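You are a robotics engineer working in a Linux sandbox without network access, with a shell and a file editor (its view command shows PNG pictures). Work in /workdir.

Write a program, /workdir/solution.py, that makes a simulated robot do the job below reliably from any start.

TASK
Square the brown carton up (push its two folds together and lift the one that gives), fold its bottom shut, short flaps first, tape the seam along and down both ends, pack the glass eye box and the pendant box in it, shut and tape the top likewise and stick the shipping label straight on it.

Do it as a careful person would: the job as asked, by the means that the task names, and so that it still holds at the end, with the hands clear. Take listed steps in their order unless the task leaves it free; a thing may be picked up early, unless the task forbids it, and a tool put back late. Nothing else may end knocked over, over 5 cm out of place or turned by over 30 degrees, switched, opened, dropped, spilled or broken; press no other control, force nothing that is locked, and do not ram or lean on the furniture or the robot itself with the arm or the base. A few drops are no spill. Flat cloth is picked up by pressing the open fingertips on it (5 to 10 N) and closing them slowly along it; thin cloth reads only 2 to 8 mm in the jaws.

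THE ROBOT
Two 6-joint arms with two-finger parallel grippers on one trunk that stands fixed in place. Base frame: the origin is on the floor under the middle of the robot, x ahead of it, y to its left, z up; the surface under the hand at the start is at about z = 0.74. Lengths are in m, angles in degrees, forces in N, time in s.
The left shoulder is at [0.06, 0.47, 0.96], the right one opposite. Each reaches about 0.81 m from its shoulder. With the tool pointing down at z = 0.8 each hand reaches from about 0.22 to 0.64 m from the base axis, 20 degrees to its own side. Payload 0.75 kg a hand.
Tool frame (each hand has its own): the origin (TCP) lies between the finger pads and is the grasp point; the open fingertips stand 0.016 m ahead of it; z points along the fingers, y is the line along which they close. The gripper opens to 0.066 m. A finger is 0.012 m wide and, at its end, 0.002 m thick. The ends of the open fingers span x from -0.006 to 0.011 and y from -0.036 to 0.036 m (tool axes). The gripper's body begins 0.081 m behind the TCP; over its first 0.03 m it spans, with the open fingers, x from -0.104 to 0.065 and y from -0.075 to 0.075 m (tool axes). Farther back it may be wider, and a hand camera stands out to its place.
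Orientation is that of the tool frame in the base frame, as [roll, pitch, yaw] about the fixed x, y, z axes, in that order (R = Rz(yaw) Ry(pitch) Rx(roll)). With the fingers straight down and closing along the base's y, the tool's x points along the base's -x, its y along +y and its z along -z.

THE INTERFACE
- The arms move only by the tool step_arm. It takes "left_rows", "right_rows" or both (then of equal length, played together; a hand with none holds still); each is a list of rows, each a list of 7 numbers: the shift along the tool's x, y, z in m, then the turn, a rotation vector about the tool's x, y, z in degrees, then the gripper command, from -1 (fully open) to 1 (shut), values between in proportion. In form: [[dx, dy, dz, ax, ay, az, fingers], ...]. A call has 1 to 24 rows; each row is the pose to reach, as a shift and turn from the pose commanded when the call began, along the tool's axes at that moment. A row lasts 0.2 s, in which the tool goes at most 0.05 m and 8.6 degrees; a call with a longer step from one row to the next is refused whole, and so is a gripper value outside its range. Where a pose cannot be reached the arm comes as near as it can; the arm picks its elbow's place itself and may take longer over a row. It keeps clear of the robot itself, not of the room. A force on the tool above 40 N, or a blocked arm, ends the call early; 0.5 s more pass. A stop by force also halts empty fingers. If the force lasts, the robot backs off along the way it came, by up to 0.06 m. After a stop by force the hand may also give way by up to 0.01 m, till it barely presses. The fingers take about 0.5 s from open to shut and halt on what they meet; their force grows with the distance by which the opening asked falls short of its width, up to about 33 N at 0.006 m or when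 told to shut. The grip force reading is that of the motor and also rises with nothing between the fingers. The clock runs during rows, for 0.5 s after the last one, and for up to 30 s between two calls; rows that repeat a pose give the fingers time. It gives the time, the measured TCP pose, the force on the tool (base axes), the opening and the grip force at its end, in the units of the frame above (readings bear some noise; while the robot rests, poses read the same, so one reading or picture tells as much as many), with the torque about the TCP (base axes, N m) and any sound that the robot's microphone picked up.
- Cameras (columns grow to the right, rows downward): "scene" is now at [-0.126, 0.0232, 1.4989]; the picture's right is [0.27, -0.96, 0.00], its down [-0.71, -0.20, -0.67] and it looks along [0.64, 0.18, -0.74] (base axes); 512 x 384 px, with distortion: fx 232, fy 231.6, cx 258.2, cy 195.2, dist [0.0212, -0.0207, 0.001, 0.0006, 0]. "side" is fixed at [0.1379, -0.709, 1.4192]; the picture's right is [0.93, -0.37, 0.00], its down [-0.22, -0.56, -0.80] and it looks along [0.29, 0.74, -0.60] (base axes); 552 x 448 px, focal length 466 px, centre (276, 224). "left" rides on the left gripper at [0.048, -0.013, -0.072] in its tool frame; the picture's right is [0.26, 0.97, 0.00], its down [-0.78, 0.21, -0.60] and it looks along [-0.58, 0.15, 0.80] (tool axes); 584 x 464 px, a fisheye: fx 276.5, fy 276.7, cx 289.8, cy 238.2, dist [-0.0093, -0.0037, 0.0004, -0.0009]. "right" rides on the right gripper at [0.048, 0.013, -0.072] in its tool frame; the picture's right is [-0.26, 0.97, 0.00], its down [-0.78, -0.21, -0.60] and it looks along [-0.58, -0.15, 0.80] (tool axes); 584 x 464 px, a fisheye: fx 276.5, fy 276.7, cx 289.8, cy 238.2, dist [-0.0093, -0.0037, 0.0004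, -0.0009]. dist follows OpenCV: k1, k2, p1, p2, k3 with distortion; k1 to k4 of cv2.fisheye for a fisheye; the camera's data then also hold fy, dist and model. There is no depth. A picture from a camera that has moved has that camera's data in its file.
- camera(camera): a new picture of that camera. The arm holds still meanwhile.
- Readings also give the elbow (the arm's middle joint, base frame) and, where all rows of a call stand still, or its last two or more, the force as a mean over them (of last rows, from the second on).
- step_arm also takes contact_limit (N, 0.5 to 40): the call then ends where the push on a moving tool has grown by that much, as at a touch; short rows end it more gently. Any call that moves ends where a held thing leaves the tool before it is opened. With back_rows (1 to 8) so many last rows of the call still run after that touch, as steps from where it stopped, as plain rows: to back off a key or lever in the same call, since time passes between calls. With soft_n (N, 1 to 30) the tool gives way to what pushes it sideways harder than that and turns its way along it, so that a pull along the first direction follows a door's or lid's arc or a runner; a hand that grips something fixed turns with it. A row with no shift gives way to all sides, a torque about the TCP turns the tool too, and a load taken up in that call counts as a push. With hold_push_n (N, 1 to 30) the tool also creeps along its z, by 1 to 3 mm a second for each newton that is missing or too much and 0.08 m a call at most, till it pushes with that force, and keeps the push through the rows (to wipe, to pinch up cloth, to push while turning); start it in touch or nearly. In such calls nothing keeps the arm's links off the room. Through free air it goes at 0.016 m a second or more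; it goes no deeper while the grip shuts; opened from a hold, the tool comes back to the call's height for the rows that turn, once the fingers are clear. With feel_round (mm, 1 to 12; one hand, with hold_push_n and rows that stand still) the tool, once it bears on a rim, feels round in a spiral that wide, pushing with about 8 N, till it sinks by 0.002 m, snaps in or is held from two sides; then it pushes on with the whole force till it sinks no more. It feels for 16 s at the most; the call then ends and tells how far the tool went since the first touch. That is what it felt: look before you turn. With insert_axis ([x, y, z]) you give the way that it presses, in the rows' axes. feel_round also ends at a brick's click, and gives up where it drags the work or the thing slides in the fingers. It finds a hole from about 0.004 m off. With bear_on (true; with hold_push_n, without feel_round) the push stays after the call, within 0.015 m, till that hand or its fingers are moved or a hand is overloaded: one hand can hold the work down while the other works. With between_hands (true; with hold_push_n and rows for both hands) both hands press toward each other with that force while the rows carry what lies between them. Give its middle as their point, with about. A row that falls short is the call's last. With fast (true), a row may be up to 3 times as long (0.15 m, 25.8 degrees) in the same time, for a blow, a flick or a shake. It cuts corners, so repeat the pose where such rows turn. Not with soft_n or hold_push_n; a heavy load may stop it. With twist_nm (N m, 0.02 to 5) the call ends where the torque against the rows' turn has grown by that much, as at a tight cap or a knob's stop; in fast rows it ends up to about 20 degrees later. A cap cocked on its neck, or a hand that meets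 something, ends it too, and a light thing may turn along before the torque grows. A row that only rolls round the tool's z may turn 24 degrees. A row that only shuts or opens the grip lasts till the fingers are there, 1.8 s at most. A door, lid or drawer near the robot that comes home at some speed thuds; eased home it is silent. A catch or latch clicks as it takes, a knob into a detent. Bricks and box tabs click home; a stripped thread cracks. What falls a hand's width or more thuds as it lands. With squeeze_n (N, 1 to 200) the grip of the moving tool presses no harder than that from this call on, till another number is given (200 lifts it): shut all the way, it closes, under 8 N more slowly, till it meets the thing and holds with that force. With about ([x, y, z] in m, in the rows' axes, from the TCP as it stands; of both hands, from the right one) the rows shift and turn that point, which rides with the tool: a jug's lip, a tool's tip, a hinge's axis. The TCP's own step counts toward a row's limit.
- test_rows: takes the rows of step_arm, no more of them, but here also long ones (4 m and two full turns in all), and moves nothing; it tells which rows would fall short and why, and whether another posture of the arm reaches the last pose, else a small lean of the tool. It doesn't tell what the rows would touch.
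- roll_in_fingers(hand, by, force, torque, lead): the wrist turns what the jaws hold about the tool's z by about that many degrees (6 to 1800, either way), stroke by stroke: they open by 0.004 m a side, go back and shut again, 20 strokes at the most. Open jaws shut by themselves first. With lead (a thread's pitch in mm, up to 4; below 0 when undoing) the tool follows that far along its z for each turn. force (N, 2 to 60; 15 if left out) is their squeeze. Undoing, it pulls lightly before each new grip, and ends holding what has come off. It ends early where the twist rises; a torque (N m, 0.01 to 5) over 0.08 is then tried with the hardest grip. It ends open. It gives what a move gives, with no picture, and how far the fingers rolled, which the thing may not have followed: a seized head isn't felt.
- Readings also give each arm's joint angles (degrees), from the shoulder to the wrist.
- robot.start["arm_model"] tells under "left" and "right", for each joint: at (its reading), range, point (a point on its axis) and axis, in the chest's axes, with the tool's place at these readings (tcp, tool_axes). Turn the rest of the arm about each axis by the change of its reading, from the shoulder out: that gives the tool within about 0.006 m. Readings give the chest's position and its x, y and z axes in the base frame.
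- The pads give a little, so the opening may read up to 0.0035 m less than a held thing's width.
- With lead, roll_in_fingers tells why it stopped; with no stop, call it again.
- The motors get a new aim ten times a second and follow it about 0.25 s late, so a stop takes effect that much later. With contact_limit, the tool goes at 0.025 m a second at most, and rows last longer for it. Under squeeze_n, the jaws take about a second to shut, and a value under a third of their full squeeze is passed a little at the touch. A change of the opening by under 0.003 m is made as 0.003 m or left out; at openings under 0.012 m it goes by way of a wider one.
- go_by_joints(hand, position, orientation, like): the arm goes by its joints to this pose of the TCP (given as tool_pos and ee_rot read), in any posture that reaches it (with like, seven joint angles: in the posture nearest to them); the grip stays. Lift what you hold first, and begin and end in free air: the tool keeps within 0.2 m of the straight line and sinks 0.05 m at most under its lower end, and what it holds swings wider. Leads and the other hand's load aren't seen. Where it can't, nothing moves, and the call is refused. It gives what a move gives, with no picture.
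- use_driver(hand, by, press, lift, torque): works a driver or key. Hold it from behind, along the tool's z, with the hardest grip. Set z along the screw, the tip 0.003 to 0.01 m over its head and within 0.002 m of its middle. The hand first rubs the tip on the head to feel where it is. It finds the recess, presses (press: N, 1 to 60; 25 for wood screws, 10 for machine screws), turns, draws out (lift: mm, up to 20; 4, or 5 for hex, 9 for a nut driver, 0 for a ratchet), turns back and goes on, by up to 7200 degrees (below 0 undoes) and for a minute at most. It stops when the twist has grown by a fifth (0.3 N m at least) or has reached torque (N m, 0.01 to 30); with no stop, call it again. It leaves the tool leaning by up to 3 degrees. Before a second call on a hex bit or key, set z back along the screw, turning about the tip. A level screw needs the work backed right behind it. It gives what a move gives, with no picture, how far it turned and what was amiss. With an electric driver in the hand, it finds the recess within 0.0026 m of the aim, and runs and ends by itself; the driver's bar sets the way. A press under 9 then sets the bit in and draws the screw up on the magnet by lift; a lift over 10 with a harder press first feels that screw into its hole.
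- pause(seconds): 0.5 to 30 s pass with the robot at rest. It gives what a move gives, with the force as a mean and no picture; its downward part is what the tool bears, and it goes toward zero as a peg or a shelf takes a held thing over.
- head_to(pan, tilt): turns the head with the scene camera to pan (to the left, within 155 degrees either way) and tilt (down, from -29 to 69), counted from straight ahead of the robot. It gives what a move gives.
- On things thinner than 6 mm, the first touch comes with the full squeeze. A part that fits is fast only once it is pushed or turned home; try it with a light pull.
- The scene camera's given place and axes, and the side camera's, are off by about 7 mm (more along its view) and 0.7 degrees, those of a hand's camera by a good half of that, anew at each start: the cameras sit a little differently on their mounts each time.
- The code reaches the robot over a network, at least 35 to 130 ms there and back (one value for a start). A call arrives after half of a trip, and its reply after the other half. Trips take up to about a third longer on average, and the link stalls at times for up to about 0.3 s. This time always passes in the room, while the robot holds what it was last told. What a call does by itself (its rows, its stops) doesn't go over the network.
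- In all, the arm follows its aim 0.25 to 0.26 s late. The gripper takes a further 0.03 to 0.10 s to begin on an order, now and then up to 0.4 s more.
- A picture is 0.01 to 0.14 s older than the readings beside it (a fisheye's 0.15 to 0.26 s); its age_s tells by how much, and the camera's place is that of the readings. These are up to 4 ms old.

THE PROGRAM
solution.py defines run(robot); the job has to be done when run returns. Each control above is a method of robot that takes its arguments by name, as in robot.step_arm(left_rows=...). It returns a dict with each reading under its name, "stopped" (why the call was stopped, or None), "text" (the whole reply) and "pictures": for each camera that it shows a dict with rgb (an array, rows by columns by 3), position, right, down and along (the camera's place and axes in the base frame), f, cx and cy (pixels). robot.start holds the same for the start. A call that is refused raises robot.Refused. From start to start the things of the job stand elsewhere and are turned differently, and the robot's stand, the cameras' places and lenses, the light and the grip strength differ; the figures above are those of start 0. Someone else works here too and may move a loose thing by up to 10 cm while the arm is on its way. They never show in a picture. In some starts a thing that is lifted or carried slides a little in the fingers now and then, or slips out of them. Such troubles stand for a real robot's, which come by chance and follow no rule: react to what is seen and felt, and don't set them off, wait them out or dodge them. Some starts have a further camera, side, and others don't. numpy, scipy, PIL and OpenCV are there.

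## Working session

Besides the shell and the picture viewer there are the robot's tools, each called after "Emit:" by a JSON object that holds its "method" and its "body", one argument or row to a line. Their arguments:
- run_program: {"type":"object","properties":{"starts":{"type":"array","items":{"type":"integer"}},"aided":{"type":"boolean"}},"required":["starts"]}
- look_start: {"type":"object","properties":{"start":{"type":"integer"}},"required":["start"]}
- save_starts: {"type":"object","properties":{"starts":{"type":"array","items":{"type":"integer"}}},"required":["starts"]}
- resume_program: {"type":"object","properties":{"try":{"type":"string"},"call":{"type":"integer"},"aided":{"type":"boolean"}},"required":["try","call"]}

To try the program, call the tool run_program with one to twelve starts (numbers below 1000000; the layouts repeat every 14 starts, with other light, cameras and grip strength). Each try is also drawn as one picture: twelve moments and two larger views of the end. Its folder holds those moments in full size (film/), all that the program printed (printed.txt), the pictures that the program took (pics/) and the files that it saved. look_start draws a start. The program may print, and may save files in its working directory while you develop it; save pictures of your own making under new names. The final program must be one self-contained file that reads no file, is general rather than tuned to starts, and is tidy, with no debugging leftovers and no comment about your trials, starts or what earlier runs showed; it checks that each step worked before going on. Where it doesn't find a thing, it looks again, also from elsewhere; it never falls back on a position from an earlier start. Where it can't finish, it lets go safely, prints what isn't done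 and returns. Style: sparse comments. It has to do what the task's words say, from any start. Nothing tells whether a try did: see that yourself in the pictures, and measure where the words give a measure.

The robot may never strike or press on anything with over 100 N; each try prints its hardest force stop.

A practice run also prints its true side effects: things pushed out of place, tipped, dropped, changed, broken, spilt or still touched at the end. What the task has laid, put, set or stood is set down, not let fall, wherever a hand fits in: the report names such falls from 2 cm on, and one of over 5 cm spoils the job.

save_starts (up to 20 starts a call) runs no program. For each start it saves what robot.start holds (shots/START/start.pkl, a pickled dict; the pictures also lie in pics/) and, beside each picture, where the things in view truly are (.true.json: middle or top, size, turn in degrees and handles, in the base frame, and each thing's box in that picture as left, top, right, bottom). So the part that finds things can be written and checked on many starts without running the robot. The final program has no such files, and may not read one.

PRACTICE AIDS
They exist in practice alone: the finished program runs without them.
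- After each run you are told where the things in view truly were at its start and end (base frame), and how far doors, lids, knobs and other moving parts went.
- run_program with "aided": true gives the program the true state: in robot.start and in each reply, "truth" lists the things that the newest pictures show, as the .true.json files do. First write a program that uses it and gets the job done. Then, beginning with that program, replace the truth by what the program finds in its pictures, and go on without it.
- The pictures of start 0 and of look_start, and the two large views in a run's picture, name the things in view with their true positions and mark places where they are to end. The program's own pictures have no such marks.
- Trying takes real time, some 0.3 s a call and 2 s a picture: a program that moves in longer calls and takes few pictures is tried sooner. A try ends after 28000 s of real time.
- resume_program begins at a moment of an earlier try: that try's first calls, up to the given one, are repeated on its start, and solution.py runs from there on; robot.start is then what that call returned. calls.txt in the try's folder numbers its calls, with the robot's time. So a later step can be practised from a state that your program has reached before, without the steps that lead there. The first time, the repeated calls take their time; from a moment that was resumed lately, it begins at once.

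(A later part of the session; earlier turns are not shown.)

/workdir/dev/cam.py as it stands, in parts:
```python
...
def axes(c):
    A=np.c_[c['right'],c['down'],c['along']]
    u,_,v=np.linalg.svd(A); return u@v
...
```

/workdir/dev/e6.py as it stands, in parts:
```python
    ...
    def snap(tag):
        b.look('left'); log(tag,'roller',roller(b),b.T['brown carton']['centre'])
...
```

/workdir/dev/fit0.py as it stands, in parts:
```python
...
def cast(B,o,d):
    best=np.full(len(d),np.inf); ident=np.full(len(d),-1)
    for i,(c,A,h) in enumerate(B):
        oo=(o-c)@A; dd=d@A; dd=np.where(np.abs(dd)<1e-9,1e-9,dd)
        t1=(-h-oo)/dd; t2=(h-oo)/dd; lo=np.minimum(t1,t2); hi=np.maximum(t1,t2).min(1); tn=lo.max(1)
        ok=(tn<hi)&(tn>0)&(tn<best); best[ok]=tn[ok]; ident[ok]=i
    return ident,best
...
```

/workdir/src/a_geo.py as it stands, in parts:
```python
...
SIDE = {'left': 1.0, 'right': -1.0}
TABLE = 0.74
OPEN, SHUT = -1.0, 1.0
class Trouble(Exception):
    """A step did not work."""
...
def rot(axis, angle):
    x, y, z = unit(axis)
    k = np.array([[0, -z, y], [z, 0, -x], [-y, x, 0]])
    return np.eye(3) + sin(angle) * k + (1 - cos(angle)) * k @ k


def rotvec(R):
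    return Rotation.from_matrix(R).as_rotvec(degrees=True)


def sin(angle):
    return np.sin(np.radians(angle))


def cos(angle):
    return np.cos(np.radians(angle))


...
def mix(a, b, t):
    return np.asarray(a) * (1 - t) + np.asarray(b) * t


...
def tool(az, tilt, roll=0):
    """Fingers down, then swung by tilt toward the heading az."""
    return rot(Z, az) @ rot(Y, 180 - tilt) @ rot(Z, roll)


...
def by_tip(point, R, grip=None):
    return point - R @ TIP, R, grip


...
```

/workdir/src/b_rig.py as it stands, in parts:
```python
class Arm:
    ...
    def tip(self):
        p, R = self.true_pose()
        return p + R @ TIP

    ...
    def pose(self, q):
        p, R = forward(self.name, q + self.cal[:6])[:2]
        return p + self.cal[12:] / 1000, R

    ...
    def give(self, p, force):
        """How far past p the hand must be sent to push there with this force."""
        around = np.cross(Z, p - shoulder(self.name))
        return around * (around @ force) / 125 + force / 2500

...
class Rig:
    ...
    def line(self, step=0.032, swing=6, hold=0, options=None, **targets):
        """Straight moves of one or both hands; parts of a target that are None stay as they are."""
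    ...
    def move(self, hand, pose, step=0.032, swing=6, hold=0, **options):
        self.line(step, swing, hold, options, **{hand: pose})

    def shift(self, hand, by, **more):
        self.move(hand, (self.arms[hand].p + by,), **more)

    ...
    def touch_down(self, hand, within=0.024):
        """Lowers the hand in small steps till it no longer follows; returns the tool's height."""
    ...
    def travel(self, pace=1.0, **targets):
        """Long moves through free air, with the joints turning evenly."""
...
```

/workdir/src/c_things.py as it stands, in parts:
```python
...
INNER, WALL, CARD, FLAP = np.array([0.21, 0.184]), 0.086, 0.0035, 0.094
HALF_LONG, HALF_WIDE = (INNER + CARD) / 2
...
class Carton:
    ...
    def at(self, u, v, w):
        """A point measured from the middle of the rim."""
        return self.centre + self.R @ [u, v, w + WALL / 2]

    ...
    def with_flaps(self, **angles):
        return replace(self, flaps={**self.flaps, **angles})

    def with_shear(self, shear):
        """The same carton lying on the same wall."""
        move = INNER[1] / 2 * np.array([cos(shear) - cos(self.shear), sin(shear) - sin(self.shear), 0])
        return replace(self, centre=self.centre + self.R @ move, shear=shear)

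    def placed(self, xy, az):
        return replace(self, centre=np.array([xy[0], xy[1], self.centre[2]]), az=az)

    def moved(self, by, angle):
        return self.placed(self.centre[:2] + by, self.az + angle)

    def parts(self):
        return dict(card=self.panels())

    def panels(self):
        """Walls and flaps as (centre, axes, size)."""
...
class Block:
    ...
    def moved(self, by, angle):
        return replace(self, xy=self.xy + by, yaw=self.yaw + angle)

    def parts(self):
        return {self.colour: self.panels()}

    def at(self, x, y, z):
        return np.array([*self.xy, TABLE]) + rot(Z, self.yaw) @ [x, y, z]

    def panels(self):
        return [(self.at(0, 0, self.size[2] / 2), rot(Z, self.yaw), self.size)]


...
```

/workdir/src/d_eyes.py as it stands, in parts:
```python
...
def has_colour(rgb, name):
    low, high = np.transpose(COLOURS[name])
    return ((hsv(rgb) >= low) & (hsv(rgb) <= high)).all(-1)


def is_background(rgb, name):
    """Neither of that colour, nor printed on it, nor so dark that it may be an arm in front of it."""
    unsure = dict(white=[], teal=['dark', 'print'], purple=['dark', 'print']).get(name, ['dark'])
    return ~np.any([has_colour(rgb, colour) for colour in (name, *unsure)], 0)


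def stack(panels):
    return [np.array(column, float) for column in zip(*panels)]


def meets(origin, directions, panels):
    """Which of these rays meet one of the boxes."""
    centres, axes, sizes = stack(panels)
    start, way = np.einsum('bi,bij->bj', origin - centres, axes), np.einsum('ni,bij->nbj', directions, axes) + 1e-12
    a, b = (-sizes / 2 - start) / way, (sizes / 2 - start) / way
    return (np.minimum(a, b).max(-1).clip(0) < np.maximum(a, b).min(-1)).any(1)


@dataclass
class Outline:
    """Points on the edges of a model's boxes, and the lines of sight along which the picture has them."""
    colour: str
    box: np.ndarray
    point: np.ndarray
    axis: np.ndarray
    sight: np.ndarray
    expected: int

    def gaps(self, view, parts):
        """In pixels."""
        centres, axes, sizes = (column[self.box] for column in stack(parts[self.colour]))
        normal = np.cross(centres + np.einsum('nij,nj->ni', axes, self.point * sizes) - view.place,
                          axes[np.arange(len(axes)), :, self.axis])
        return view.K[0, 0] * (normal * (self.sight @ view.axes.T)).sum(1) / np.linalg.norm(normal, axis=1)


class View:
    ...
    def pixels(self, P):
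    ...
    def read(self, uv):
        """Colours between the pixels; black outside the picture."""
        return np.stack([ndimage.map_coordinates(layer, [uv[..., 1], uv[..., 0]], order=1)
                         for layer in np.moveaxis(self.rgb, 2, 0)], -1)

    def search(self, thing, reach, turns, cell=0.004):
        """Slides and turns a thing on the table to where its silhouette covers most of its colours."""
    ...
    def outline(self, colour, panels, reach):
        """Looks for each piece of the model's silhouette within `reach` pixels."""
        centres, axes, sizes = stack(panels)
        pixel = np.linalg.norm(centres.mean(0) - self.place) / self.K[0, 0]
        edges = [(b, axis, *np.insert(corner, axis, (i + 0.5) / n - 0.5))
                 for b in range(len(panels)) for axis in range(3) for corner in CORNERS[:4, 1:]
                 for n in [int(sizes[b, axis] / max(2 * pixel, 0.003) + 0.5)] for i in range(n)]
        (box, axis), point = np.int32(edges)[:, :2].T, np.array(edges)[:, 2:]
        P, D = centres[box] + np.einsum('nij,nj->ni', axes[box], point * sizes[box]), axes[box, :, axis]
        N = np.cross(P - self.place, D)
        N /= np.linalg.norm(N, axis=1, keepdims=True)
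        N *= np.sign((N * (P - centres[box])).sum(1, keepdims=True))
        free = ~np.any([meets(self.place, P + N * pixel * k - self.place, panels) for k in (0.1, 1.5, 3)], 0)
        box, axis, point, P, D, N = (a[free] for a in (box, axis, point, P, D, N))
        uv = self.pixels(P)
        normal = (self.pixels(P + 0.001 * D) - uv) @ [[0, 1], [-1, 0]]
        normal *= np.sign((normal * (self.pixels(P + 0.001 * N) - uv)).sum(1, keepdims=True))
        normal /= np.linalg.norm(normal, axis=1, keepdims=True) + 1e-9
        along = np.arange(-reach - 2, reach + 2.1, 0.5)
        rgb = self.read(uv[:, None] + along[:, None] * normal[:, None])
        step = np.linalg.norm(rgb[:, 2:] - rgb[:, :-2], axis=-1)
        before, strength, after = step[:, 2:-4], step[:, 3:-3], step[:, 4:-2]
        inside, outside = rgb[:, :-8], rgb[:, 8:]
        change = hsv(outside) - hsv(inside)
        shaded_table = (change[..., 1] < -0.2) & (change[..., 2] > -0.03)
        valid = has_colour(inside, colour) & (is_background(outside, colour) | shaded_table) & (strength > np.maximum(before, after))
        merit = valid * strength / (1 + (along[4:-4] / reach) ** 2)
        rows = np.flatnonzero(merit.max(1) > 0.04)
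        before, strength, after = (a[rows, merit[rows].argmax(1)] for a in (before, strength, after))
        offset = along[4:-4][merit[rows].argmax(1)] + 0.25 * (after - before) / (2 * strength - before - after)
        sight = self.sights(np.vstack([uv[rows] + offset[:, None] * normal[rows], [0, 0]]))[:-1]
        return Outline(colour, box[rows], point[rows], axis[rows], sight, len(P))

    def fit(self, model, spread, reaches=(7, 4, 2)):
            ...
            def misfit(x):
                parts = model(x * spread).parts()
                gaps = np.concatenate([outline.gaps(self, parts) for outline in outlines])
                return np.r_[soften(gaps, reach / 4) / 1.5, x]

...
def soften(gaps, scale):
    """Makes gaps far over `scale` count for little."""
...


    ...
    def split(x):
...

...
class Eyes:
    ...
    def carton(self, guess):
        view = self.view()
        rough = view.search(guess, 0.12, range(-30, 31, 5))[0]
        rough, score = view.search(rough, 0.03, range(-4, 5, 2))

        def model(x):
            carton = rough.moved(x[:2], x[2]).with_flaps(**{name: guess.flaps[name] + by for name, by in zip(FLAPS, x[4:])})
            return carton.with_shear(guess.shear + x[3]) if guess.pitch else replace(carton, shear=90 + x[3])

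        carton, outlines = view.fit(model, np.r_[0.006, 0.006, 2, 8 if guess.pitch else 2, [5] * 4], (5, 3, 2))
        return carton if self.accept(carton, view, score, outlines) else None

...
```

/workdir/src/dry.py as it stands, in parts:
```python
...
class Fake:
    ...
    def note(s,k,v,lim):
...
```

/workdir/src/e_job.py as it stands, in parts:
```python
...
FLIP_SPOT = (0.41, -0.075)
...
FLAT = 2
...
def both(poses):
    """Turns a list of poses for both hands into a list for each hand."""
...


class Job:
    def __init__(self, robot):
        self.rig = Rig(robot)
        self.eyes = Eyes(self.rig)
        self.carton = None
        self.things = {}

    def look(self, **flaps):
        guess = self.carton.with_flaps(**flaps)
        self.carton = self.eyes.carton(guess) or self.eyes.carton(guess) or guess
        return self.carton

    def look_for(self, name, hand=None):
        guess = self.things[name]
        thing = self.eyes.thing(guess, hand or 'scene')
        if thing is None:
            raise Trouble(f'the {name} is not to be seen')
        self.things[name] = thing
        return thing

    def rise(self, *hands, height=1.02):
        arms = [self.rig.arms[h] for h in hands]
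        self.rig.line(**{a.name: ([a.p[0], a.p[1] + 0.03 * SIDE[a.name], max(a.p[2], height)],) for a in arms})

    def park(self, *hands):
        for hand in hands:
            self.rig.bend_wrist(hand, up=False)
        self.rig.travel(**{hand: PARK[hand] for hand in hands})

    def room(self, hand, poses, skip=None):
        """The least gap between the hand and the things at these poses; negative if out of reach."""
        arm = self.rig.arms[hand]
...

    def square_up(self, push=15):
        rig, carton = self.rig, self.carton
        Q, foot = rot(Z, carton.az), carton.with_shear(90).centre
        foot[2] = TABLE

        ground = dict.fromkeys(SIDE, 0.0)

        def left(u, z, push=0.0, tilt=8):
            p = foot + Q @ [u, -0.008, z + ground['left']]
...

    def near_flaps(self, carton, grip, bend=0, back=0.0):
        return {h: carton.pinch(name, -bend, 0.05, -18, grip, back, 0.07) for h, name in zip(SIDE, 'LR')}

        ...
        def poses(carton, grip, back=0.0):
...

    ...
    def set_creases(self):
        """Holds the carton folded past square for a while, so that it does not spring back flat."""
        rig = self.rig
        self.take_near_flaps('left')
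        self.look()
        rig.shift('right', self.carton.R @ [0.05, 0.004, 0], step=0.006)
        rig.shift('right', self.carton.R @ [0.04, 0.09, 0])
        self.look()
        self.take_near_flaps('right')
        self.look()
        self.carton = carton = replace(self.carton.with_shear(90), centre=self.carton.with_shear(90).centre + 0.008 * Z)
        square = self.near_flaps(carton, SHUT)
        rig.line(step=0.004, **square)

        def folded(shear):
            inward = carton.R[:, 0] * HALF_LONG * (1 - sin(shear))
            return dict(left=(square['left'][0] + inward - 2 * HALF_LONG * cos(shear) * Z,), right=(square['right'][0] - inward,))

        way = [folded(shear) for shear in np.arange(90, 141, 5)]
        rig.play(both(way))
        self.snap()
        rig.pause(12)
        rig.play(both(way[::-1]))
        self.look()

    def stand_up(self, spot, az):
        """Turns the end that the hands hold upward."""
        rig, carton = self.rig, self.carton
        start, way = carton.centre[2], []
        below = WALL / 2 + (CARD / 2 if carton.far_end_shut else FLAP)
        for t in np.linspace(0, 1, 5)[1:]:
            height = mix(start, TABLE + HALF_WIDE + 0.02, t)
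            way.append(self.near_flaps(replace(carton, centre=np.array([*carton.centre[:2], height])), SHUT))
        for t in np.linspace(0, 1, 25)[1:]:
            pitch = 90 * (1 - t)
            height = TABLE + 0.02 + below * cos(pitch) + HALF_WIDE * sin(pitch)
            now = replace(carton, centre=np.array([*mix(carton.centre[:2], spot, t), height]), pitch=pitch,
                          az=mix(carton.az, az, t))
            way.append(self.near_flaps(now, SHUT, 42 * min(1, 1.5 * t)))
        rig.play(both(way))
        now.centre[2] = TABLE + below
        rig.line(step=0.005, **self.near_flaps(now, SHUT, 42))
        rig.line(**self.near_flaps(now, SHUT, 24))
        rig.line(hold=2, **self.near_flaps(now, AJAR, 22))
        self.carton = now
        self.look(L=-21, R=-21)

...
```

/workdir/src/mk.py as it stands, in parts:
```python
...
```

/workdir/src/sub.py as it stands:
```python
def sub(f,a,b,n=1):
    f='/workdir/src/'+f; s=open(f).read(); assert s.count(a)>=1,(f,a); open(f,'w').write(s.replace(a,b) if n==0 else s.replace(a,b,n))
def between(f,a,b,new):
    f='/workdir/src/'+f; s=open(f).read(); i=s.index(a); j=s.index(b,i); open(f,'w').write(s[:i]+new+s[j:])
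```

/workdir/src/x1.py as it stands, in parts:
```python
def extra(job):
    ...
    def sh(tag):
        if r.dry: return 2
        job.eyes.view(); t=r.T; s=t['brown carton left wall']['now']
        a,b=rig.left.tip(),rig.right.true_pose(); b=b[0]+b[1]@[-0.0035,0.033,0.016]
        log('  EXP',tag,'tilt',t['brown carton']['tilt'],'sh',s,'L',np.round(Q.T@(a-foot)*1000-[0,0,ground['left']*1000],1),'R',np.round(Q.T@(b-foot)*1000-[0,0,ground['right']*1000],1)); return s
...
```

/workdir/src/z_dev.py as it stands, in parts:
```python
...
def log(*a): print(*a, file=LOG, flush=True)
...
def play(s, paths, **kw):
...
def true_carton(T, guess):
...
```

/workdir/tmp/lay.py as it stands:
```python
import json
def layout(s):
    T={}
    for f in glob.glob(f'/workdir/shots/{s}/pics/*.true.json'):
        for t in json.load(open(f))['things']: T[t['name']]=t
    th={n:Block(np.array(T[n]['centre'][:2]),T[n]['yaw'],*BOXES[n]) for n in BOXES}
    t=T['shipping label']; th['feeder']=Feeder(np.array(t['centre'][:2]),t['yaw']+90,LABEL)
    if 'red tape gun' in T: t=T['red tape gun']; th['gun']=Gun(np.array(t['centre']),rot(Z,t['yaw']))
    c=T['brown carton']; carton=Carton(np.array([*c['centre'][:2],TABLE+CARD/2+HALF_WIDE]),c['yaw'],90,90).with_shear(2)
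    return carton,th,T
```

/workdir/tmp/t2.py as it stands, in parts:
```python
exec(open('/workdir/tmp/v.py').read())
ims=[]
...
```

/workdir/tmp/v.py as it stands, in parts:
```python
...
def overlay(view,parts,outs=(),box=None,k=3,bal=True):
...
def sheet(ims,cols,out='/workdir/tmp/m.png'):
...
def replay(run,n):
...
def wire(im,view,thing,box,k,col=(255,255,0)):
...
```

```bash
cd /workdir; RUN=runs/095_start1 N=22 W=200 ./lg; tail -5 runs/095_start1/calls.txt | cut -c1-300
```

```text
runs/095_start1
372 687s l(382,-100,943) e-1,1,-7 r1 F-1,1,0 w54.3  
373 688s l(389,-100,923) e1,2,-5 r1 F0,-1,0 w54.3  
  SEE 374 s q0.58/0.54 (372,-61,785) az-88.5 sh90.7 L-21 R-18 F1 K-1 | e0,-4,0 a0.4 TRUE sh88 L-20 R-20 F1 K-1 t90 p(-327,57,18)y1t0 g(41,13,160)y90t16
375 691s l(389,-100,813) e0,2,-5 r1 F0,-2,-1 w54.3  
376 692s l(389,-100,795) e1,2,-1 r0 F-1,0,4 w54.3  
  SEE 377 s q0.61/0.71 (372,-61,785) az-88.5 sh91.1 L-20 R-19 F1 K-1 | e0,-4,0 a0.7 TRUE sh88 L-20 R-20 F1 K-1 t90 p(-327,55,18)y1t0 g(42,13,37)y-90t16
378 694s l(389,-100,795) e1,2,-4 r1 F-2,4,2 w66.1  
  SEE 379 s q0.62/0.74 (372,-61,785) az-88.4 sh91.1 L-20 R-19 F1 K-1 | e0,-4,0 a0.8 TRUE sh88 L-20 R-20 F1 K-1 t90 p(-327,55,18)y1t0 g(43,13,30)y-87t0
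380 698s l(389,-100,933) e0,1,-4 r0 F-2,4,-1 w66.1  
381 699s l(371,-1,988) e1,3,-4 r1 F1,-2,-1 w66.1  
  SEE 382 s q0.81/0.70 (373,-61,785) az-88.4 sh91.1 L-20 R-19 F1 K-1 | e0,-4,0 a0.8 TRUE sh88 L-20 R-20 F1 K-1 t90 p(-327,55,18)y1t0 g(40,12,30)y-86t0
SAVED after19 call 382
STEP 20 <lambda>
  NOTE (0, 0, 26, 0.008) 0.014
383 705s l(423,259,994) e1,0,-2 r0 F5,-1,1 w66.1  
384 706s l(423,259,844) e1,1,1 r0 F0,0,2 w66.1  
  SEE 385 l q0.66/0.39 purple (427,272,740) y-88 | e4,1 a-0.1
386 707s l(427,264,809) e1,1,0 r0 F0,-1,2 w66.1  
387 709s l(427,264,774) e0,1,-1 r1 F0,0,2 w66.1  
388 712s l(427,264,774) e1,1,-1 r0 F-1,0,6 w50.9  
389 714s l(426,266,803) e0,0,0 r0 F2,0,-2 w41.4  stopped in row 4 (left hand): the held thing left the tool; the commanded pose is now the measured one
ERROR Trouble('stopped in row 4 (left hand): the held thing left the tool; the commanded pose is now the measured one') <lambda>:1417 pack:1322 pick_box:1316 shift:312 move:309 line:305 play:1443 play
385 706.3 s camera
386 707.3 s step_arm
387 708.9 s step_arm
388 712.1 s step_arm
389 713.8 s step_arm
```

```bash
cd /workdir; cat tmp/h.py; cat > tmp/ev.py <<'EOF'
# ev.py run... : replay carton looks, print errors by step
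import sys,re
exec(open('/workdir/tmp/v.py').read())
from multiprocessing import Pool
def one(a):
    run,n,step=a
    e,T,g=replay(run,n); c=e.carton(g) or e.last[0]; t=true_carton(T,c)
    if not t.fresh: return None
    return step,n,np.r_[(c.centre-t.centre)[:2]*1000,c.az-t.az,c.shear-t.shear,[c.flaps[k]-t.flaps[k] for k in 'LRFK']]
for run in sys.argv[1:]:
    jobs=[];step=0
    for l in open(f'/workdir/runs/{run}/log.txt'):
        if l.startswith('STEP'): step=int(l.split()[1])
        m=re.match(r'  SEE (\d+)',l)
        if m and glob.glob(f'/workdir/runs/{run}/guess{int(m[1]):03d}.pkl'): jobs.append((run,int(m[1]),step))
    with Pool(2) as p: res=[r for r in p.map(one,jobs) if r]
    E=np.array([r[2] for r in res]); med=np.median(E[:,:3],0); D=E[:,:3]-med
    print(run,len(res),'median',med.round(1),'p90',np.percentile(abs(D),90,axis=0).round(1),'max',abs(D).max(0).round(1),'flaps p90',np.nanpercentile(abs(E[:,4:]),90,axis=0).round(0))
    print('   ',' '.join(f'{s}@{n}({d[0]:.0f},{d[1]:.0f},{d[2]:.1f})' for (s,n,_),d in zip(res,D) if max(abs(d[0])/4,abs(d[1])/4,abs(d[2])/2)>1))
EOF
time python3 tmp/ev.py 095_start0 095_start1
```

```text
import glob,numpy as np
exec(''.join(open(f).read() for f in sorted(glob.glob('/workdir/src/[a-g]_*.py'))))
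np.set_printoptions(precision=3,suppress=True,linewidth=170)
095_start0 59 median [3.2 1.3 0.3] p90 [2.4 1.8 1.6] max [ 5.6  5.9 46.9] flaps p90 [2. 5. 4. 2.]
    6@188(-4,-0,3.5) 8@202(-2,1,2.0) 13@275(-6,-2,2.8) 16@312(1,-1,-38.6) 16@320(-1,1,-46.9) 17@341(3,6,-0.1)
095_start1 34 median [ 0.7 -2.7  0.5] p90 [2.9 1.9 1.5] max [5.3 5.9 3.9] flaps p90 [4. 5. 1. 2.]
    6@188(-5,-1,3.9) 13@277(-5,-2,3.1) 17@343(2,6,0.6)
real	0m22.261s
user	0m38.779s
sys	0m1.083s
```

```bash
cd /workdir; grep -A22 'STEP 16' runs/095_start0/log.txt | grep -E 'SEE' | cut -c1-170; cd src; python3 - <<'EOF'
from sub import *
sub('d_eyes.py',"""        step = np.linalg.norm(rgb[:, 2:] - rgb[:, :-2], axis=-1)
""","""        tint = rgb if colour in ('dark', 'white') else 3 * (rgb - rgb.mean(-1, keepdims=True))  # blind to shadows
        step = np.linalg.norm(tint[:, 2:] - tint[:, :-2], axis=-1)
""")
EOF
cd ..; python3 tmp/ev.py 095_start0 095_start1
```

```text
  SEE 312 s q0.96/0.94 (383,-75,877) az-81.3 sh88.4 L90 R95 F90 K90 | e3,2,1 a-0.2 TRUE sh88 L90 R90 F90 K90 t90
  SEE 320 s q0.91/0.80 (382,-74,877) az-89.8 sh88.4 L90 R95 F90 K90 | e2,2,1 a0.2 TRUE sh88 L90 R90 F90 K90 t90
095_start0 59 median [4.7 0.8 0.6] p90 [2.8 2.2 1.9] max [ 5.6  5.6 47.3] flaps p90 [2. 5. 4. 3.]
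    6@188(-5,-0,4.3) 13@275(-6,-1,2.5) 16@312(-1,-0,-39.5) 16@320(-2,2,-47.3) 17@341(0,6,-0.2)
095_start1 34 median [ 1.6 -3.1  0.4] p90 [3.  2.4 1.9] max [5.8 5.5 5.5] flaps p90 [4. 5. 2. 4.]
    4@128(2,1,2.0) 4@142(5,1,-0.5) 6@188(-5,-2,5.5) 8@202(-1,-0,2.0) 13@277(-6,-2,4.5) 17@343(1,5,0.2)
```

```bash
cd /workdir; cat > tmp/t1.py <<'EOF'
exec(open('/workdir/tmp/v.py').read())
ims=[]
for run,n in (('095_start0',312),('095_start1',188)):
    e,T,g=replay(run,n); c=e.carton(g); t=true_carton(T,c); print(g.az,c.az,t.az,c.shear,t.shear,T['brown carton']['yaw'],c.centre,t.centre)
    th,view,score,outs=e.last
    uv=view.pixels(c.at(0,0,-0.05)); box=[int(uv[0]-48),int(uv[1]-48),int(uv[0]+48),int(uv[1]+48)]
    im=overlay(view,th.parts(),outs,box,k=6) if 0 else None
    im=cv2.resize(np.uint8(np.clip(view.rgb*200,0,255))[box[1]:box[3],box[0]:box[2]],None,fx=6,fy=6,interpolation=cv2.INTER_CUBIC)
    t.flaps=dict.fromkeys('LRFK',90); wire(im,view,t,np.array(box),6)
    for o in outs:
        for q in view.pixels(view.place+o.sight@view.axes.T): cv2.circle(im,tuple(np.int32((q-box[:2]+0.5)*6)),2,(0,255,0),-1)
    ims.append(im)
sheet(ims,2)
EOF
python3 tmp/t1.py
```

```text
-83.0 -81.83936028438806 -42.999999999999986 87.49748880086273 88.4 137.0 [ 0.383 -0.075  0.877] [ 0.379 -0.076  0.876]
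-43.74885781335191 -39.105761125931906 -45.0 87.2779213301816 88.5 -45.0 [ 0.39  -0.077  0.877] [ 0.393 -0.072  0.876]
```

View /workdir/tmp/m.png

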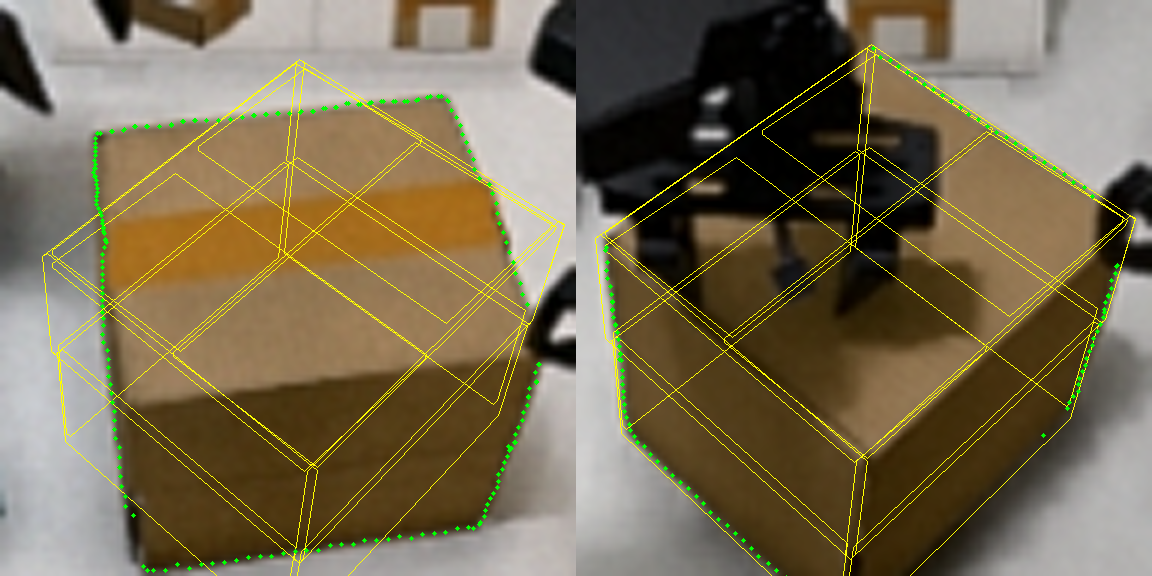

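```bash
cd /workdir/src; python3 - <<'EOF'
from sub import *
sub('d_eyes.py',"""        tint = rgb if colour in ('dark', 'white') else 3 * (rgb - rgb.mean(-1, keepdims=True))  # blind to shadows
        step = np.linalg.norm(tint[:, 2:] - tint[:, :-2], axis=-1)
""","""        step = np.linalg.norm(rgb[:, 2:] - rgb[:, :-2], axis=-1)
""")
between('d_eyes.py','def meets(','@dataclass\nclass Outline','''def cast(origin, rays, panels):
    """After how many of its lengths each ray meets a box, and the normal of the face that it meets."""
    centres, axes, sizes = stack(panels)
    start, way = np.einsum('bi,bij->bj', origin - centres, axes), np.einsum('ni,bij->nbj', rays, axes) + 1e-12
    a, b = (-sizes / 2 - start) / way, (sizes / 2 - start) / way
    entry = np.minimum(a, b)
    depth = np.where(entry.max(-1).clip(0) < np.maximum(a, b).min(-1), entry.max(-1), np.inf)
    box = depth.argmin(1)
    return depth.min(1), axes[box, :, entry[np.arange(len(rays)), box].argmax(1)]


''')
sub('d_eyes.py',"""        free = ~np.any([meets(self.place, P + N * pixel * k - self.place, panels) for k in (0.1, 1.5, 3)], 0)
        box, axis, point, P, D, N = (a[free] for a in (box, axis, point, P, D, N))
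""","""        depth, face = map(np.array, zip(*(cast(self.place, P + N * pixel * k - self.place, panels) for k in (-2.5, 0, 0.1, 1.5, 2.5))))
        ridge = np.isfinite(depth[[0, 4]]).all(0) & (depth[1] > 0.999) & (np.abs((face[0] * face[4]).sum(1)) < 0.7) & (colour == 'card')
        seen = ridge | np.isinf(depth[2:]).all(0)
        box, axis, point, P, D, N, ridge = (a[seen] for a in (box, axis, point, P, D, N, ridge))
""")
sub('d_eyes.py',"""        valid = has_colour(inside, colour) & (is_background(outside, colour) | shaded_table) & (strength > np.maximum(before, after))
""","""        beyond = np.where(ridge[:, None], has_colour(outside, colour), is_background(outside, colour) | shaded_table)
        valid = has_colour(inside, colour) & beyond & (strength > np.maximum(before, after))
""")
sub('d_eyes.py',"each piece of the model's silhouette","each piece of the model's silhouette and ridges")
EOF
cd ..; python3 tmp/ev.py 095_start0 095_start1
```

```text
095_start0 59 median [3.  1.2 0.3] p90 [1.6 1.6 1.2] max [ 4.1  5.7 47.1] flaps p90 [2. 5. 3. 2.]
    2@102(1,2,-2.7) 11@245(-4,0,-0.6) 16@312(1,-1,-38.4) 16@320(-1,1,-47.1) 17@341(3,6,0.0)
095_start1 34 median [ 0.8 -2.5  0.4] p90 [2.3 1.6 1.3] max [6.3 5.5 4.5] flaps p90 [2. 5. 2. 2.]
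    6@188(-5,-2,4.4) 13@277(-6,-3,4.5) 17@343(2,5,0.6)
```

```bash
cd /workdir; cat > tmp/t1.py <<'EOF'
exec(open('/workdir/tmp/v.py').read())
ims=[]
for run,n in (('095_start1',277),('095_start1',188)):
    e,T,g=replay(run,n); c=e.carton(g); t=true_carton(T,c); print(g.az,c.az,t.az,c.shear,t.shear,T['brown carton']['yaw'],c.centre,t.centre,c.flaps)
    th,view,score,outs=e.last
    print([ (r.az,r.centre,s) for r,s in [view.search(g,0.12,range(-30,31,5))]])
    uv=view.pixels(c.at(0,0,-0.07)); box=[int(uv[0]-54),int(uv[1]-54),int(uv[0]+54),int(uv[1]+54)]
    im=cv2.resize(np.uint8(np.clip(view.rgb*260,0,255))[box[1]:box[3],box[0]:box[2]],None,fx=5,fy=5,interpolation=cv2.INTER_CUBIC)
    wire(im,view,th,np.array(box),5)
    for o in outs:
        for q in view.pixels(view.place+o.sight@view.axes.T): cv2.circle(im,tuple(np.int32((q-box[:2]+0.5)*5)),2,(0,255,0),-1)
    ims.append(im)
sheet(ims,2)
EOF
python3 tmp/t1.py
```

```text
-41.07963846379854 -38.05683276879204 -42.99999999999999 88.4296344635204 88.3 137.0 [ 0.376 -0.077  0.877] [ 0.381 -0.072  0.876] {'L': np.float64(90.0), 'R': np.float64(95.0), 'F': np.float64(91.16463190197209), 'K': np.float64(93.74260398554023)}
[(np.float64(-36.07963846379854), array([ 0.376, -0.079,  0.877]), np.float64(0.7486716702759598))]
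-43.74885781335191 -40.196293023478056 -44.99999999999999 87.71481077769194 88.5 -45.0 [ 0.389 -0.077  0.877] [ 0.393 -0.072  0.876] {'L': np.float64(90.0), 'R': np.float64(95.0), 'F': np.float64(91.23459074695003), 'K': np.float64(90.98988354117816)}
[(np.float64(-38.74885781335191), array([ 0.388, -0.079,  0.877]), np.float64(0.7604102493643187))]
```

View /workdir/tmp/m.png

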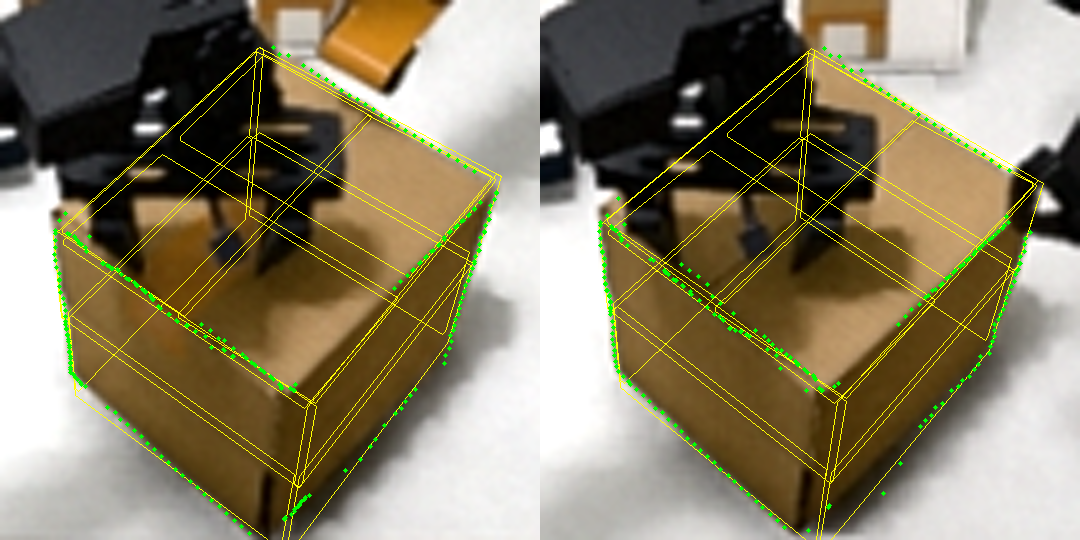

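```bash
cd /workdir/src; python3 - <<'EOF'
from sub import *
sub('d_eyes.py',"""    sight: np.ndarray
    expected: int
""","""    sight: np.ndarray
    weight: np.ndarray
    expected: int
""")
sub('d_eyes.py',"sight, len(P))","sight, np.minimum(strength / 0.15, 1), len(P))")
sub('d_eyes.py',"""                gaps = np.concatenate([outline.gaps(self, parts) for outline in outlines])
                return np.r_[soften(gaps, reach / 4) / 1.5, x]""","""                return np.concatenate([x, *(o.weight * soften(o.gaps(self, parts), reach / 4) / 1.5 for o in outlines)])""")
EOF
cd ..; python3 tmp/ev.py 095_start0 095_start1; sed -i 's/\[5\] \* 4\], (5, 3, 2))/[5] * 4], (6, 4, 3, 2))/' src/d_eyes.py;  python3 tmp/ev.py 095_start0 095_start1
```

```text
095_start0 59 median [3.  1.3 0.3] p90 [1.8 1.7 1.1] max [ 3.8  5.6 47.1] flaps p90 [2. 5. 3. 2.]
    16@312(1,-1,-38.4) 16@320(-1,1,-47.1) 17@341(3,6,0.0)
095_start1 34 median [ 0.8 -2.5  0.4] p90 [2.3 1.5 1.1] max [2.7 5.6 1.6] flaps p90 [2. 5. 2. 2.]
    17@343(2,6,0.6)
095_start0 59 median [3.  1.1 0.2] p90 [1.9 1.5 0.8] max [ 4.1  5.7 47. ] flaps p90 [2. 5. 3. 2.]
    11@245(-4,0,-0.6) 16@312(1,-0,-38.4) 16@320(-1,1,-47.0) 17@341(3,6,0.0)
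095_start1 34 median [ 0.8 -2.5  0.4] p90 [2.3 1.5 1. ] max [2.6 5.7 1.5] flaps p90 [2. 5. 2. 2.]
    17@343(2,6,0.6)
```

```bash
cd /workdir/src; grep -E 'w[0-9]\.[0-9]' ../runs/095_start0/log.txt | grep -oE 'w[0-9]\.[0-9]' | sort | uniq -c | tr '\n' ' '; python3 - <<'EOF'
from sub import *
between('e_job.py','    def look(self','    def rise(','''    def look(self, **flaps):
        guess = self.carton.with_flaps(**flaps)
        see = self.eyes.thing if guess.shear == FLAT else self.eyes.carton
        self.carton = see(guess) or see(guess) or guess
        return self.carton

    def look_for(self, name, hand=None):
        guess = self.things[name]
        thing = self.eyes.thing(guess, hand or 'scene')
        if thing is None:
            raise Trouble(f'the {name} is not to be seen')
        self.things[name] = thing
        return thing

    def hover(self, poses):
        """Goes to poses(carton), and follows the carton if it is moved meanwhile."""
        for _ in range(3):
            before = self.carton
            self.rig.travel(**poses(before))
            if not has_moved(before, self.look()):
                break
        return self.carton

''')
sub('e_job.py','''class Job:''','''def has_moved(before, now):
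    (a, A, _), (b, B, _) = before.panels()[0], now.panels()[0]
    return np.linalg.norm(a - b) > 0.015 or np.linalg.norm(rotvec(A.T @ B)) > 12


class Job:''')
between('e_job.py','    def square_up(','    def near_flaps(','''    def square_up(self, push=22):
        """Pushes the folds together, the left one on its lower wall and the right one on its upper, and lifts the right one."""
        rig, ground = self.rig, dict.fromkeys(SIDE, 0.0)

        def place(hand, u, z, force):
            Q, foot = rot(Z, self.carton.az), self.carton.with_shear(90).centre
            p = np.array([*foot[:2], TABLE]) + Q @ [u, -0.008, z + ground[hand]]
            return p + rig.arms[hand].give(p, SIDE[hand] * force * Q[:, 0]), Q

        def left(u, z, force=0.0, tilt=12):
            p, Q = place('left', u, z, force)
            return by_tip(p, Q @ tool(0, tilt), SHUT)

        def right(u, z, force=0.0):
            """One finger against the edge of the fold and the other just above the upper wall."""
            p, Q = place('right', u, z, force)
            R = Q @ rot(Z, 30) @ rot(X, 17) @ tool(180, 0)
            return p - R @ [-0.0035, 0.033, 0.016], R, OPEN

        def opened(angle):
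            """Both hands on the folds, the carton moving to the right so that the left hand can lean out of its way."""
            along, force = np.interp(angle, (25, 65), (0, 0.09)), np.interp(angle, (9, 18, 40, 60), (push, 15, 6, 3))
            z, tilt = np.interp(angle, (15, 30, 76, 90), (-0.002, 0.002, 0.008, 0.016)), np.interp(angle, (35, 90), (12, 56))
            return dict(left=left(along - 0.1125, z, force, tilt),
                        right=right(along + 0.107 + 0.184 * cos(angle) + 0.004 * sin(angle), 0.184 * sin(angle) - 0.0065, force))

        def span():
            return (rig.right.tip() - rig.left.tip()) @ Q[:, 0]

        carton = self.hover(lambda _: dict(left=left(-0.121, 0.1, tilt=3), right=right(0.305, 0.1)))
        Q = rot(Z, carton.az)
        rig.line(left=left(-0.121, 0.025, tilt=3), right=right(0.305, 0.025))
        rig.line(step=0.008, left=left(-0.121, 0.008, tilt=3), right=right(0.305, 0.008))
        ground = {hand: rig.touch_down(hand) - pose[0][2] for hand, pose in (('left', left(0, 0, tilt=3)), ('right', right(0, 0)))}
        rig.line(step=0.008, left=left(-0.119, 0.001, tilt=6), right=right(0.303, 0.001))
        rig.line(step=0.004, left=left(-0.1125, 0), right=right(0.291, 0))
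        rig.line(step=0.004, left=left(-0.1125, -0.002, 9), right=right(0.291, 0, 9))
        flat = span()
        rig.move('right', right(0.29, 0.016, 9), step=0.003)
        rig.line(step=0.003, hold=3, **opened(7))
        self.snap()
        rig.play(both([opened(angle) for angle in np.arange(8, 21, 1.5)]))
        self.snap()
        self.note('span', round(1000 * (flat - span()), 1))
        if flat - span() < 0.007:
            rig.play(both([opened(angle) for angle in np.arange(18, 1, -2)]))
            rig.line(step=0.006, left=left(-0.119, 0.004), right=right(0.303, 0.004))
            raise Trouble('the carton did not open')
        for a, b in ((22, 44), (44, 66), (66, 91)):
            rig.play(both([opened(angle) for angle in np.arange(a, b, 1.5)]))
            self.snap()
        rig.touch_down('right')
        rig.shift('left', Q @ [-0.015, 0, 0], step=0.002)
        rig.shift('left', Q @ [-0.03, 0, 0.06])
        rig.shift('left', Q @ [-0.06, 0, 0.08])
        self.carton = replace(carton, centre=carton.centre + 0.09 * Q[:, 0]).with_shear(90)
        self.look()

''')
EOF
python3 mk.py dry=all quiet=60 2>&1 | grep -vE '^\s+(0|3[0-4]|2[1-9]|1[1-5]|[4-9]):' | cut -c1-190
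```

```text
     66 w0.0      43 w2.4       1 w2.7 [0] calls 639 t 1139 
  1:square_up: L table=-9@65, L feeder=2@65, R table=-6@66, L glass eye box=6@75, L pendant box=7@78 
  10:put_gun_back: R table=-1@215 
  17:flip: L feeder=4@322 
  18:<lambda>: R jump=-24@335 
  19:<lambda>: L glass eye box=-14@355 
  20:<lambda>: L pendant box=-13@386, L feeder=1@382, L table=1@384 
[1] calls 639 t 1140 
  1:square_up: L table=-8@65, R table=-6@66 
  2:set_creases: L platform=6@84 
  10:put_gun_back: R table=-6@215 
  18:<lambda>: R jump=-24@335 
  19:<lambda>: L glass eye box=-16@355 
  20:<lambda>: L pendant box=-13@386, L table=5@384 
[2] calls 640 t 1143 
  1:square_up: L table=-6@71, R table=-6@66, L pendant box=6@78 
  2:set_creases: L platform=5@85, R platform=5@94 
  10:put_gun_back: R table=-0@216, R jump=-29@219 
  18:<lambda>: R jump=-24@336 
  19:<lambda>: L glass eye box=-24@356, L platform=10@352 
  20:<lambda>: L pendant box=-19@387 
[3] calls 640 t 1146 
  1:square_up: L table=-9@65, R table=-8@66, L glass eye box=-4@78, L pendant box=-3@77 
  2:set_creases: R j7=5@94 
  3:<lambda>: L ROWLONG=-1@102, R jump=-49@102 
  10:put_gun_back: R table=-5@216 
  18:<lambda>: R jump=-24@336 
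  19:<lambda>: L glass eye box=-14@356 
  20:<lambda>: L pendant box=-12@387, L table=3@385 
[4] calls 639 t 1139 
  1:square_up: L table=-10@65, R table=-5@66, R j6=8@66, L pendant box=2@78 
  2:set_creases: L platform=10@84, R platform=7@93 
  10:put_gun_back: R table=-2@215 
  17:flip: L feeder=7@322 
  18:<lambda>: R jump=-24@335 
  19:<lambda>: L glass eye box=-15@355 
  20:<lambda>: L pendant box=-11@386, L feeder=3@383, L table=-0@384 
[5] calls 639 t 1147 
  1:square_up: L table=-11@69, R table=-5@66 
  2:set_creases: R platform=6@93 
  10:put_gun_back: R table=-4@215 
  18:<lambda>: R jump=-24@335 
  19:<lambda>: L glass eye box=-15@355 
  20:<lambda>: L pendant box=-14@386, L table=6@384 
[6] calls 639 t 1145 
  1:square_up: R gun=-2@66, L table=-10@65, R table=-8@66, L feeder=6@68 
  3:<lambda>: R jump=-40@101 
  10:put_gun_back: R table=-3@215 
  17:flip: L feeder=-2@323 
  18:<lambda>: R jump=-24@335 
  19:<lambda>: L glass eye box=-15@355 
  20:<lambda>: L pendant box=-14@386, L table=2@384 
[7] calls 639 t 1142 
  1:square_up: L table=-9@65, L feeder=2@65, R table=-6@66 
  10:put_gun_back: R table=-1@215 
  17:flip: L feeder=4@322 
  18:<lambda>: R jump=-24@335 
  19:<lambda>: L glass eye box=-24@355 
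  20:<lambda>: L pendant box=-14@386, L table=5@384 
[8] calls 639 t 1142 
  1:square_up: L pendant box=-13@77, L table=-9@65, L feeder=2@65, R table=-6@66 
  10:put_gun_back: R table=-1@215 
  17:flip: L feeder=4@322 
  18:<lambda>: R jump=-24@335 
  19:<lambda>: L glass eye box=-24@355 
  20:<lambda>: L pendant box=-17@386, L feeder=-0@384, L table=5@384 
[9] calls 639 t 1140 
  1:square_up: L pendant box=-13@77, L table=-8@65, L feeder=2@65, R table=-5@66 
  2:set_creases: L platform=2@84, R platform=7@93 
  10:put_gun_back: R table=-30@212 
  17:flip: L feeder=-8@322 
  18:<lambda>: R jump=-24@335 
  19:<lambda>: L glass eye box=-25@355 
  20:<lambda>: L pendant box=-14@386, L table=2@384, L platform=10@384 
[10] calls 639 t 1140 
  1:square_up: L table=-10@65, R table=-7@66, L pendant box=1@78 
  3:<lambda>: R jump=-23@101 
  10:put_gun_back: R table=-3@215 
  18:<lambda>: R jump=-24@335 
  19:<lambda>: L glass eye box=-13@355 
  20:<lambda>: L pendant box=-16@386, L feeder=0@382, L table=4@384 
[11] calls 639 t 1137 
  1:square_up: L table=-12@65, R table=-8@66, R gun=-0@66 
  3:<lambda>: R jump=-29@101 
  10:put_gun_back: R table=-6@215 
  18:<lambda>: R jump=-24@335 
  19:<lambda>: L glass eye box=-22@355 
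  20:<lambda>: L feeder=-0@385, L pendant box=-19@387, L table=4@385 
[12] calls 639 t 1141 
  1:square_up: L pendant box=-13@77, L table=-9@65, L feeder=2@65, R table=-6@66 
  10:put_gun_back: R table=-1@215 
  17:flip: L feeder=4@322 
  18:<lambda>: R jump=-24@335 
  19:<lambda>: L glass eye box=-14@355 
  20:<lambda>: L pendant box=-17@386, L feeder=-0@384, L table=5@384 
[13] calls 639 t 1139 
  1:square_up: L table=-7@65, R table=-6@66, L feeder=2@69, L pendant box=4@78 
  2:set_creases: L platform=5@84, R platform=5@93 
  10:put_gun_back: R table=-24@212 
  18:<lambda>: R jump=-24@335 
  19:<lambda>: L glass eye box=-18@355, L platform=8@353 
  20:<lambda>: L pendant box=-20@386, L feeder=1@384 
```

```bash
cd /workdir/src; python3 - <<'EOF'
from sub import *
sub('e_job.py','''        def place(hand, u, z, force):
            Q, foot = rot(Z, self.carton.az), self.carton.with_shear(90).centre
            p = np.array([*foot[:2], TABLE]) + Q @ [u, -0.008, z + ground[hand]]
            return p + rig.arms[hand].give(p, SIDE[hand] * force * Q[:, 0]), Q

        def left(u, z, force=0.0, tilt=12):
            p, Q = place('left', u, z, force)
            return by_tip(p, Q @ tool(0, tilt), SHUT)

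        def right(u, z, force=0.0):
            """One finger against the edge of the fold and the other just above the upper wall."""
            p, Q = place('right', u, z, force)
''','''        def squared(angle):
            """While it opens, the carton moves to the right so that the left hand can lean out of its way."""
            carton = self.carton.with_shear(90)
            return carton.moved(np.interp(angle, (25, 65), (0, 0.11)) * carton.R[:2, 0], np.interp(angle, (35, 80), (0, -90 - carton.az)))

        def place(hand, u, z, force, angle):
            Q = rot(Z, squared(angle).az)
            p = np.array([*squared(angle).centre[:2], TABLE]) + Q @ [u, -0.008, z + ground[hand]]
            return p + rig.arms[hand].give(p, SIDE[hand] * force * Q[:, 0]), Q

        def left(u, z, force=0.0, tilt=12, angle=0):
            p, Q = place('left', u, z, force, angle)
            return by_tip(p, Q @ tool(0, tilt), SHUT)

        def right(u, z, force=0.0, angle=0):
            """One finger against the edge of the fold and the other just above the upper wall."""
            p, Q = place('right', u, z, force, angle)
''')
between('e_job.py','''            """Both hands on the folds, the carton moving''','        def span():','''            force = np.interp(angle, (9, 18, 40, 60), (push, 15, 6, 3))
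            z, tilt = np.interp(angle, (15, 30, 76, 90), (-0.002, 0.002, 0.008, 0.016)), np.interp(angle, (35, 90), (12, 56))
            return dict(left=left(-0.1125, z, force, tilt, angle),
                        right=right(0.107 + 0.184 * cos(angle) + 0.004 * sin(angle), 0.184 * sin(angle) - 0.0065, force, angle))

''')
sub('e_job.py','''            return (rig.right.tip() - rig.left.tip()) @ Q[:, 0]

        carton = self.hover(lambda _: dict(left=left(-0.121, 0.1, tilt=3), right=right(0.305, 0.1)))
        Q = rot(Z, carton.az)
''','''            return (rig.right.tip() - rig.left.tip()) @ self.carton.R[:, 0]

        self.hover(lambda _: dict(left=left(-0.121, 0.1, tilt=3), right=right(0.305, 0.1)))
''')
sub('e_job.py','''        rig.shift('left', Q @ [-0.015, 0, 0], step=0.002)
        rig.shift('left', Q @ [-0.03, 0, 0.06])
        rig.shift('left', Q @ [-0.06, 0, 0.08])
        self.carton = replace(carton, centre=carton.centre + 0.09 * Q[:, 0]).with_shear(90)
''','''        rig.shift('left', [0, 0.013, 0.003], step=0.002)
        rig.shift('left', [0, 0.025, 0.06])
        rig.shift('left', [0, 0.06, 0.08])
        self.carton = squared(90)
''')
between('e_job.py','''        start, way = carton.centre[2], []''','''        rig.play(both(way))
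        now.centre[2] = TABLE + below''','''        below = WALL / 2 + (CARD / 2 if carton.far_end_shut else FLAP)
        carton = replace(carton, centre=np.array([*carton.centre[:2], TABLE + HALF_WIDE + 0.02]))
        rig.line(step=0.005, **self.near_flaps(carton, SHUT))
        way = [self.near_flaps(now, SHUT) for now in carton.way_to(FLIP_SPOT, -90)]
        for t in np.linspace(0, 1, 25)[1:]:
            pitch = 90 * (1 - t)
            height = TABLE + 0.02 + below * cos(pitch) + HALF_WIDE * sin(pitch)
            now = replace(carton, centre=np.array([*mix(FLIP_SPOT, spot, t), height]), pitch=pitch, az=mix(-90, az, t))
            way.append(self.near_flaps(now, SHUT, 42 * min(1, 1.5 * t)))
''')
sub('c_things.py','''    def parts(self):
        return dict(card=''','''    def way_to(self, xy, az):
        count = 1 + int(max(abs(az - self.az) / 3.5, np.linalg.norm(xy - self.centre[:2]) / 0.008))
        return [self.placed(mix(self.centre[:2], xy, i / count), mix(self.az, az, i / count)) for i in range(1, count + 1)]

    def parts(self):
        return dict(card=''')
EOF
python3 mk.py dry=all last=3 2>&1 | tr -d '\n' | sed 's/\[/\n[/g; s/[LR] table=-\?[0-9]*@[0-9]*,\?//g' | cut -c1-220
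```

```text
[0] calls 107 t 188   1:square_up:  L feeder=2@65, 
[1] calls 107 t 188   1:square_up:     2:set_creases: L platform=10@84
[2] calls 107 t 189   1:square_up:     2:set_creases: L platform=5@84, R platform=6@93
[3] calls 107 t 188   1:square_up:   L glass eye box=4@65, L pendant box=6@65
[4] calls 107 t 190   1:square_up:   R j6=8@66   2:set_creases: L platform=4@84, R platform=9@93
[5] calls 107 t 188   1:square_up:  
[6] calls 107 t 189   1:square_up: R gun=-2@66,   L feeder=6@68
[7] calls 107 t 188   1:square_up:  L feeder=2@65, 
[8] calls 107 t 188   1:square_up: L pendant box=-2@65,  L feeder=2@65, 
[9] calls 107 t 189   1:square_up: L pendant box=-5@65,  L feeder=2@65,    2:set_creases: L platform=2@84, R platform=8@93
[10] calls 107 t 188   1:square_up:  ERROR 1:square_up Trouble('the left hand cannot reach 
[ 0.489 -0.052  0.761]') square_up:960 play:1488 play:281 commands:211
[11] calls 73 t 122   1:square_up:   R gun=-0@66
[12] calls 107 t 188   1:square_up: L pendant box=-2@65,  L feeder=2@65, 
[13] calls 107 t 189   1:square_up:   L feeder=2@69   2:set_creases: L platform=4@84, R platform=6@93
```

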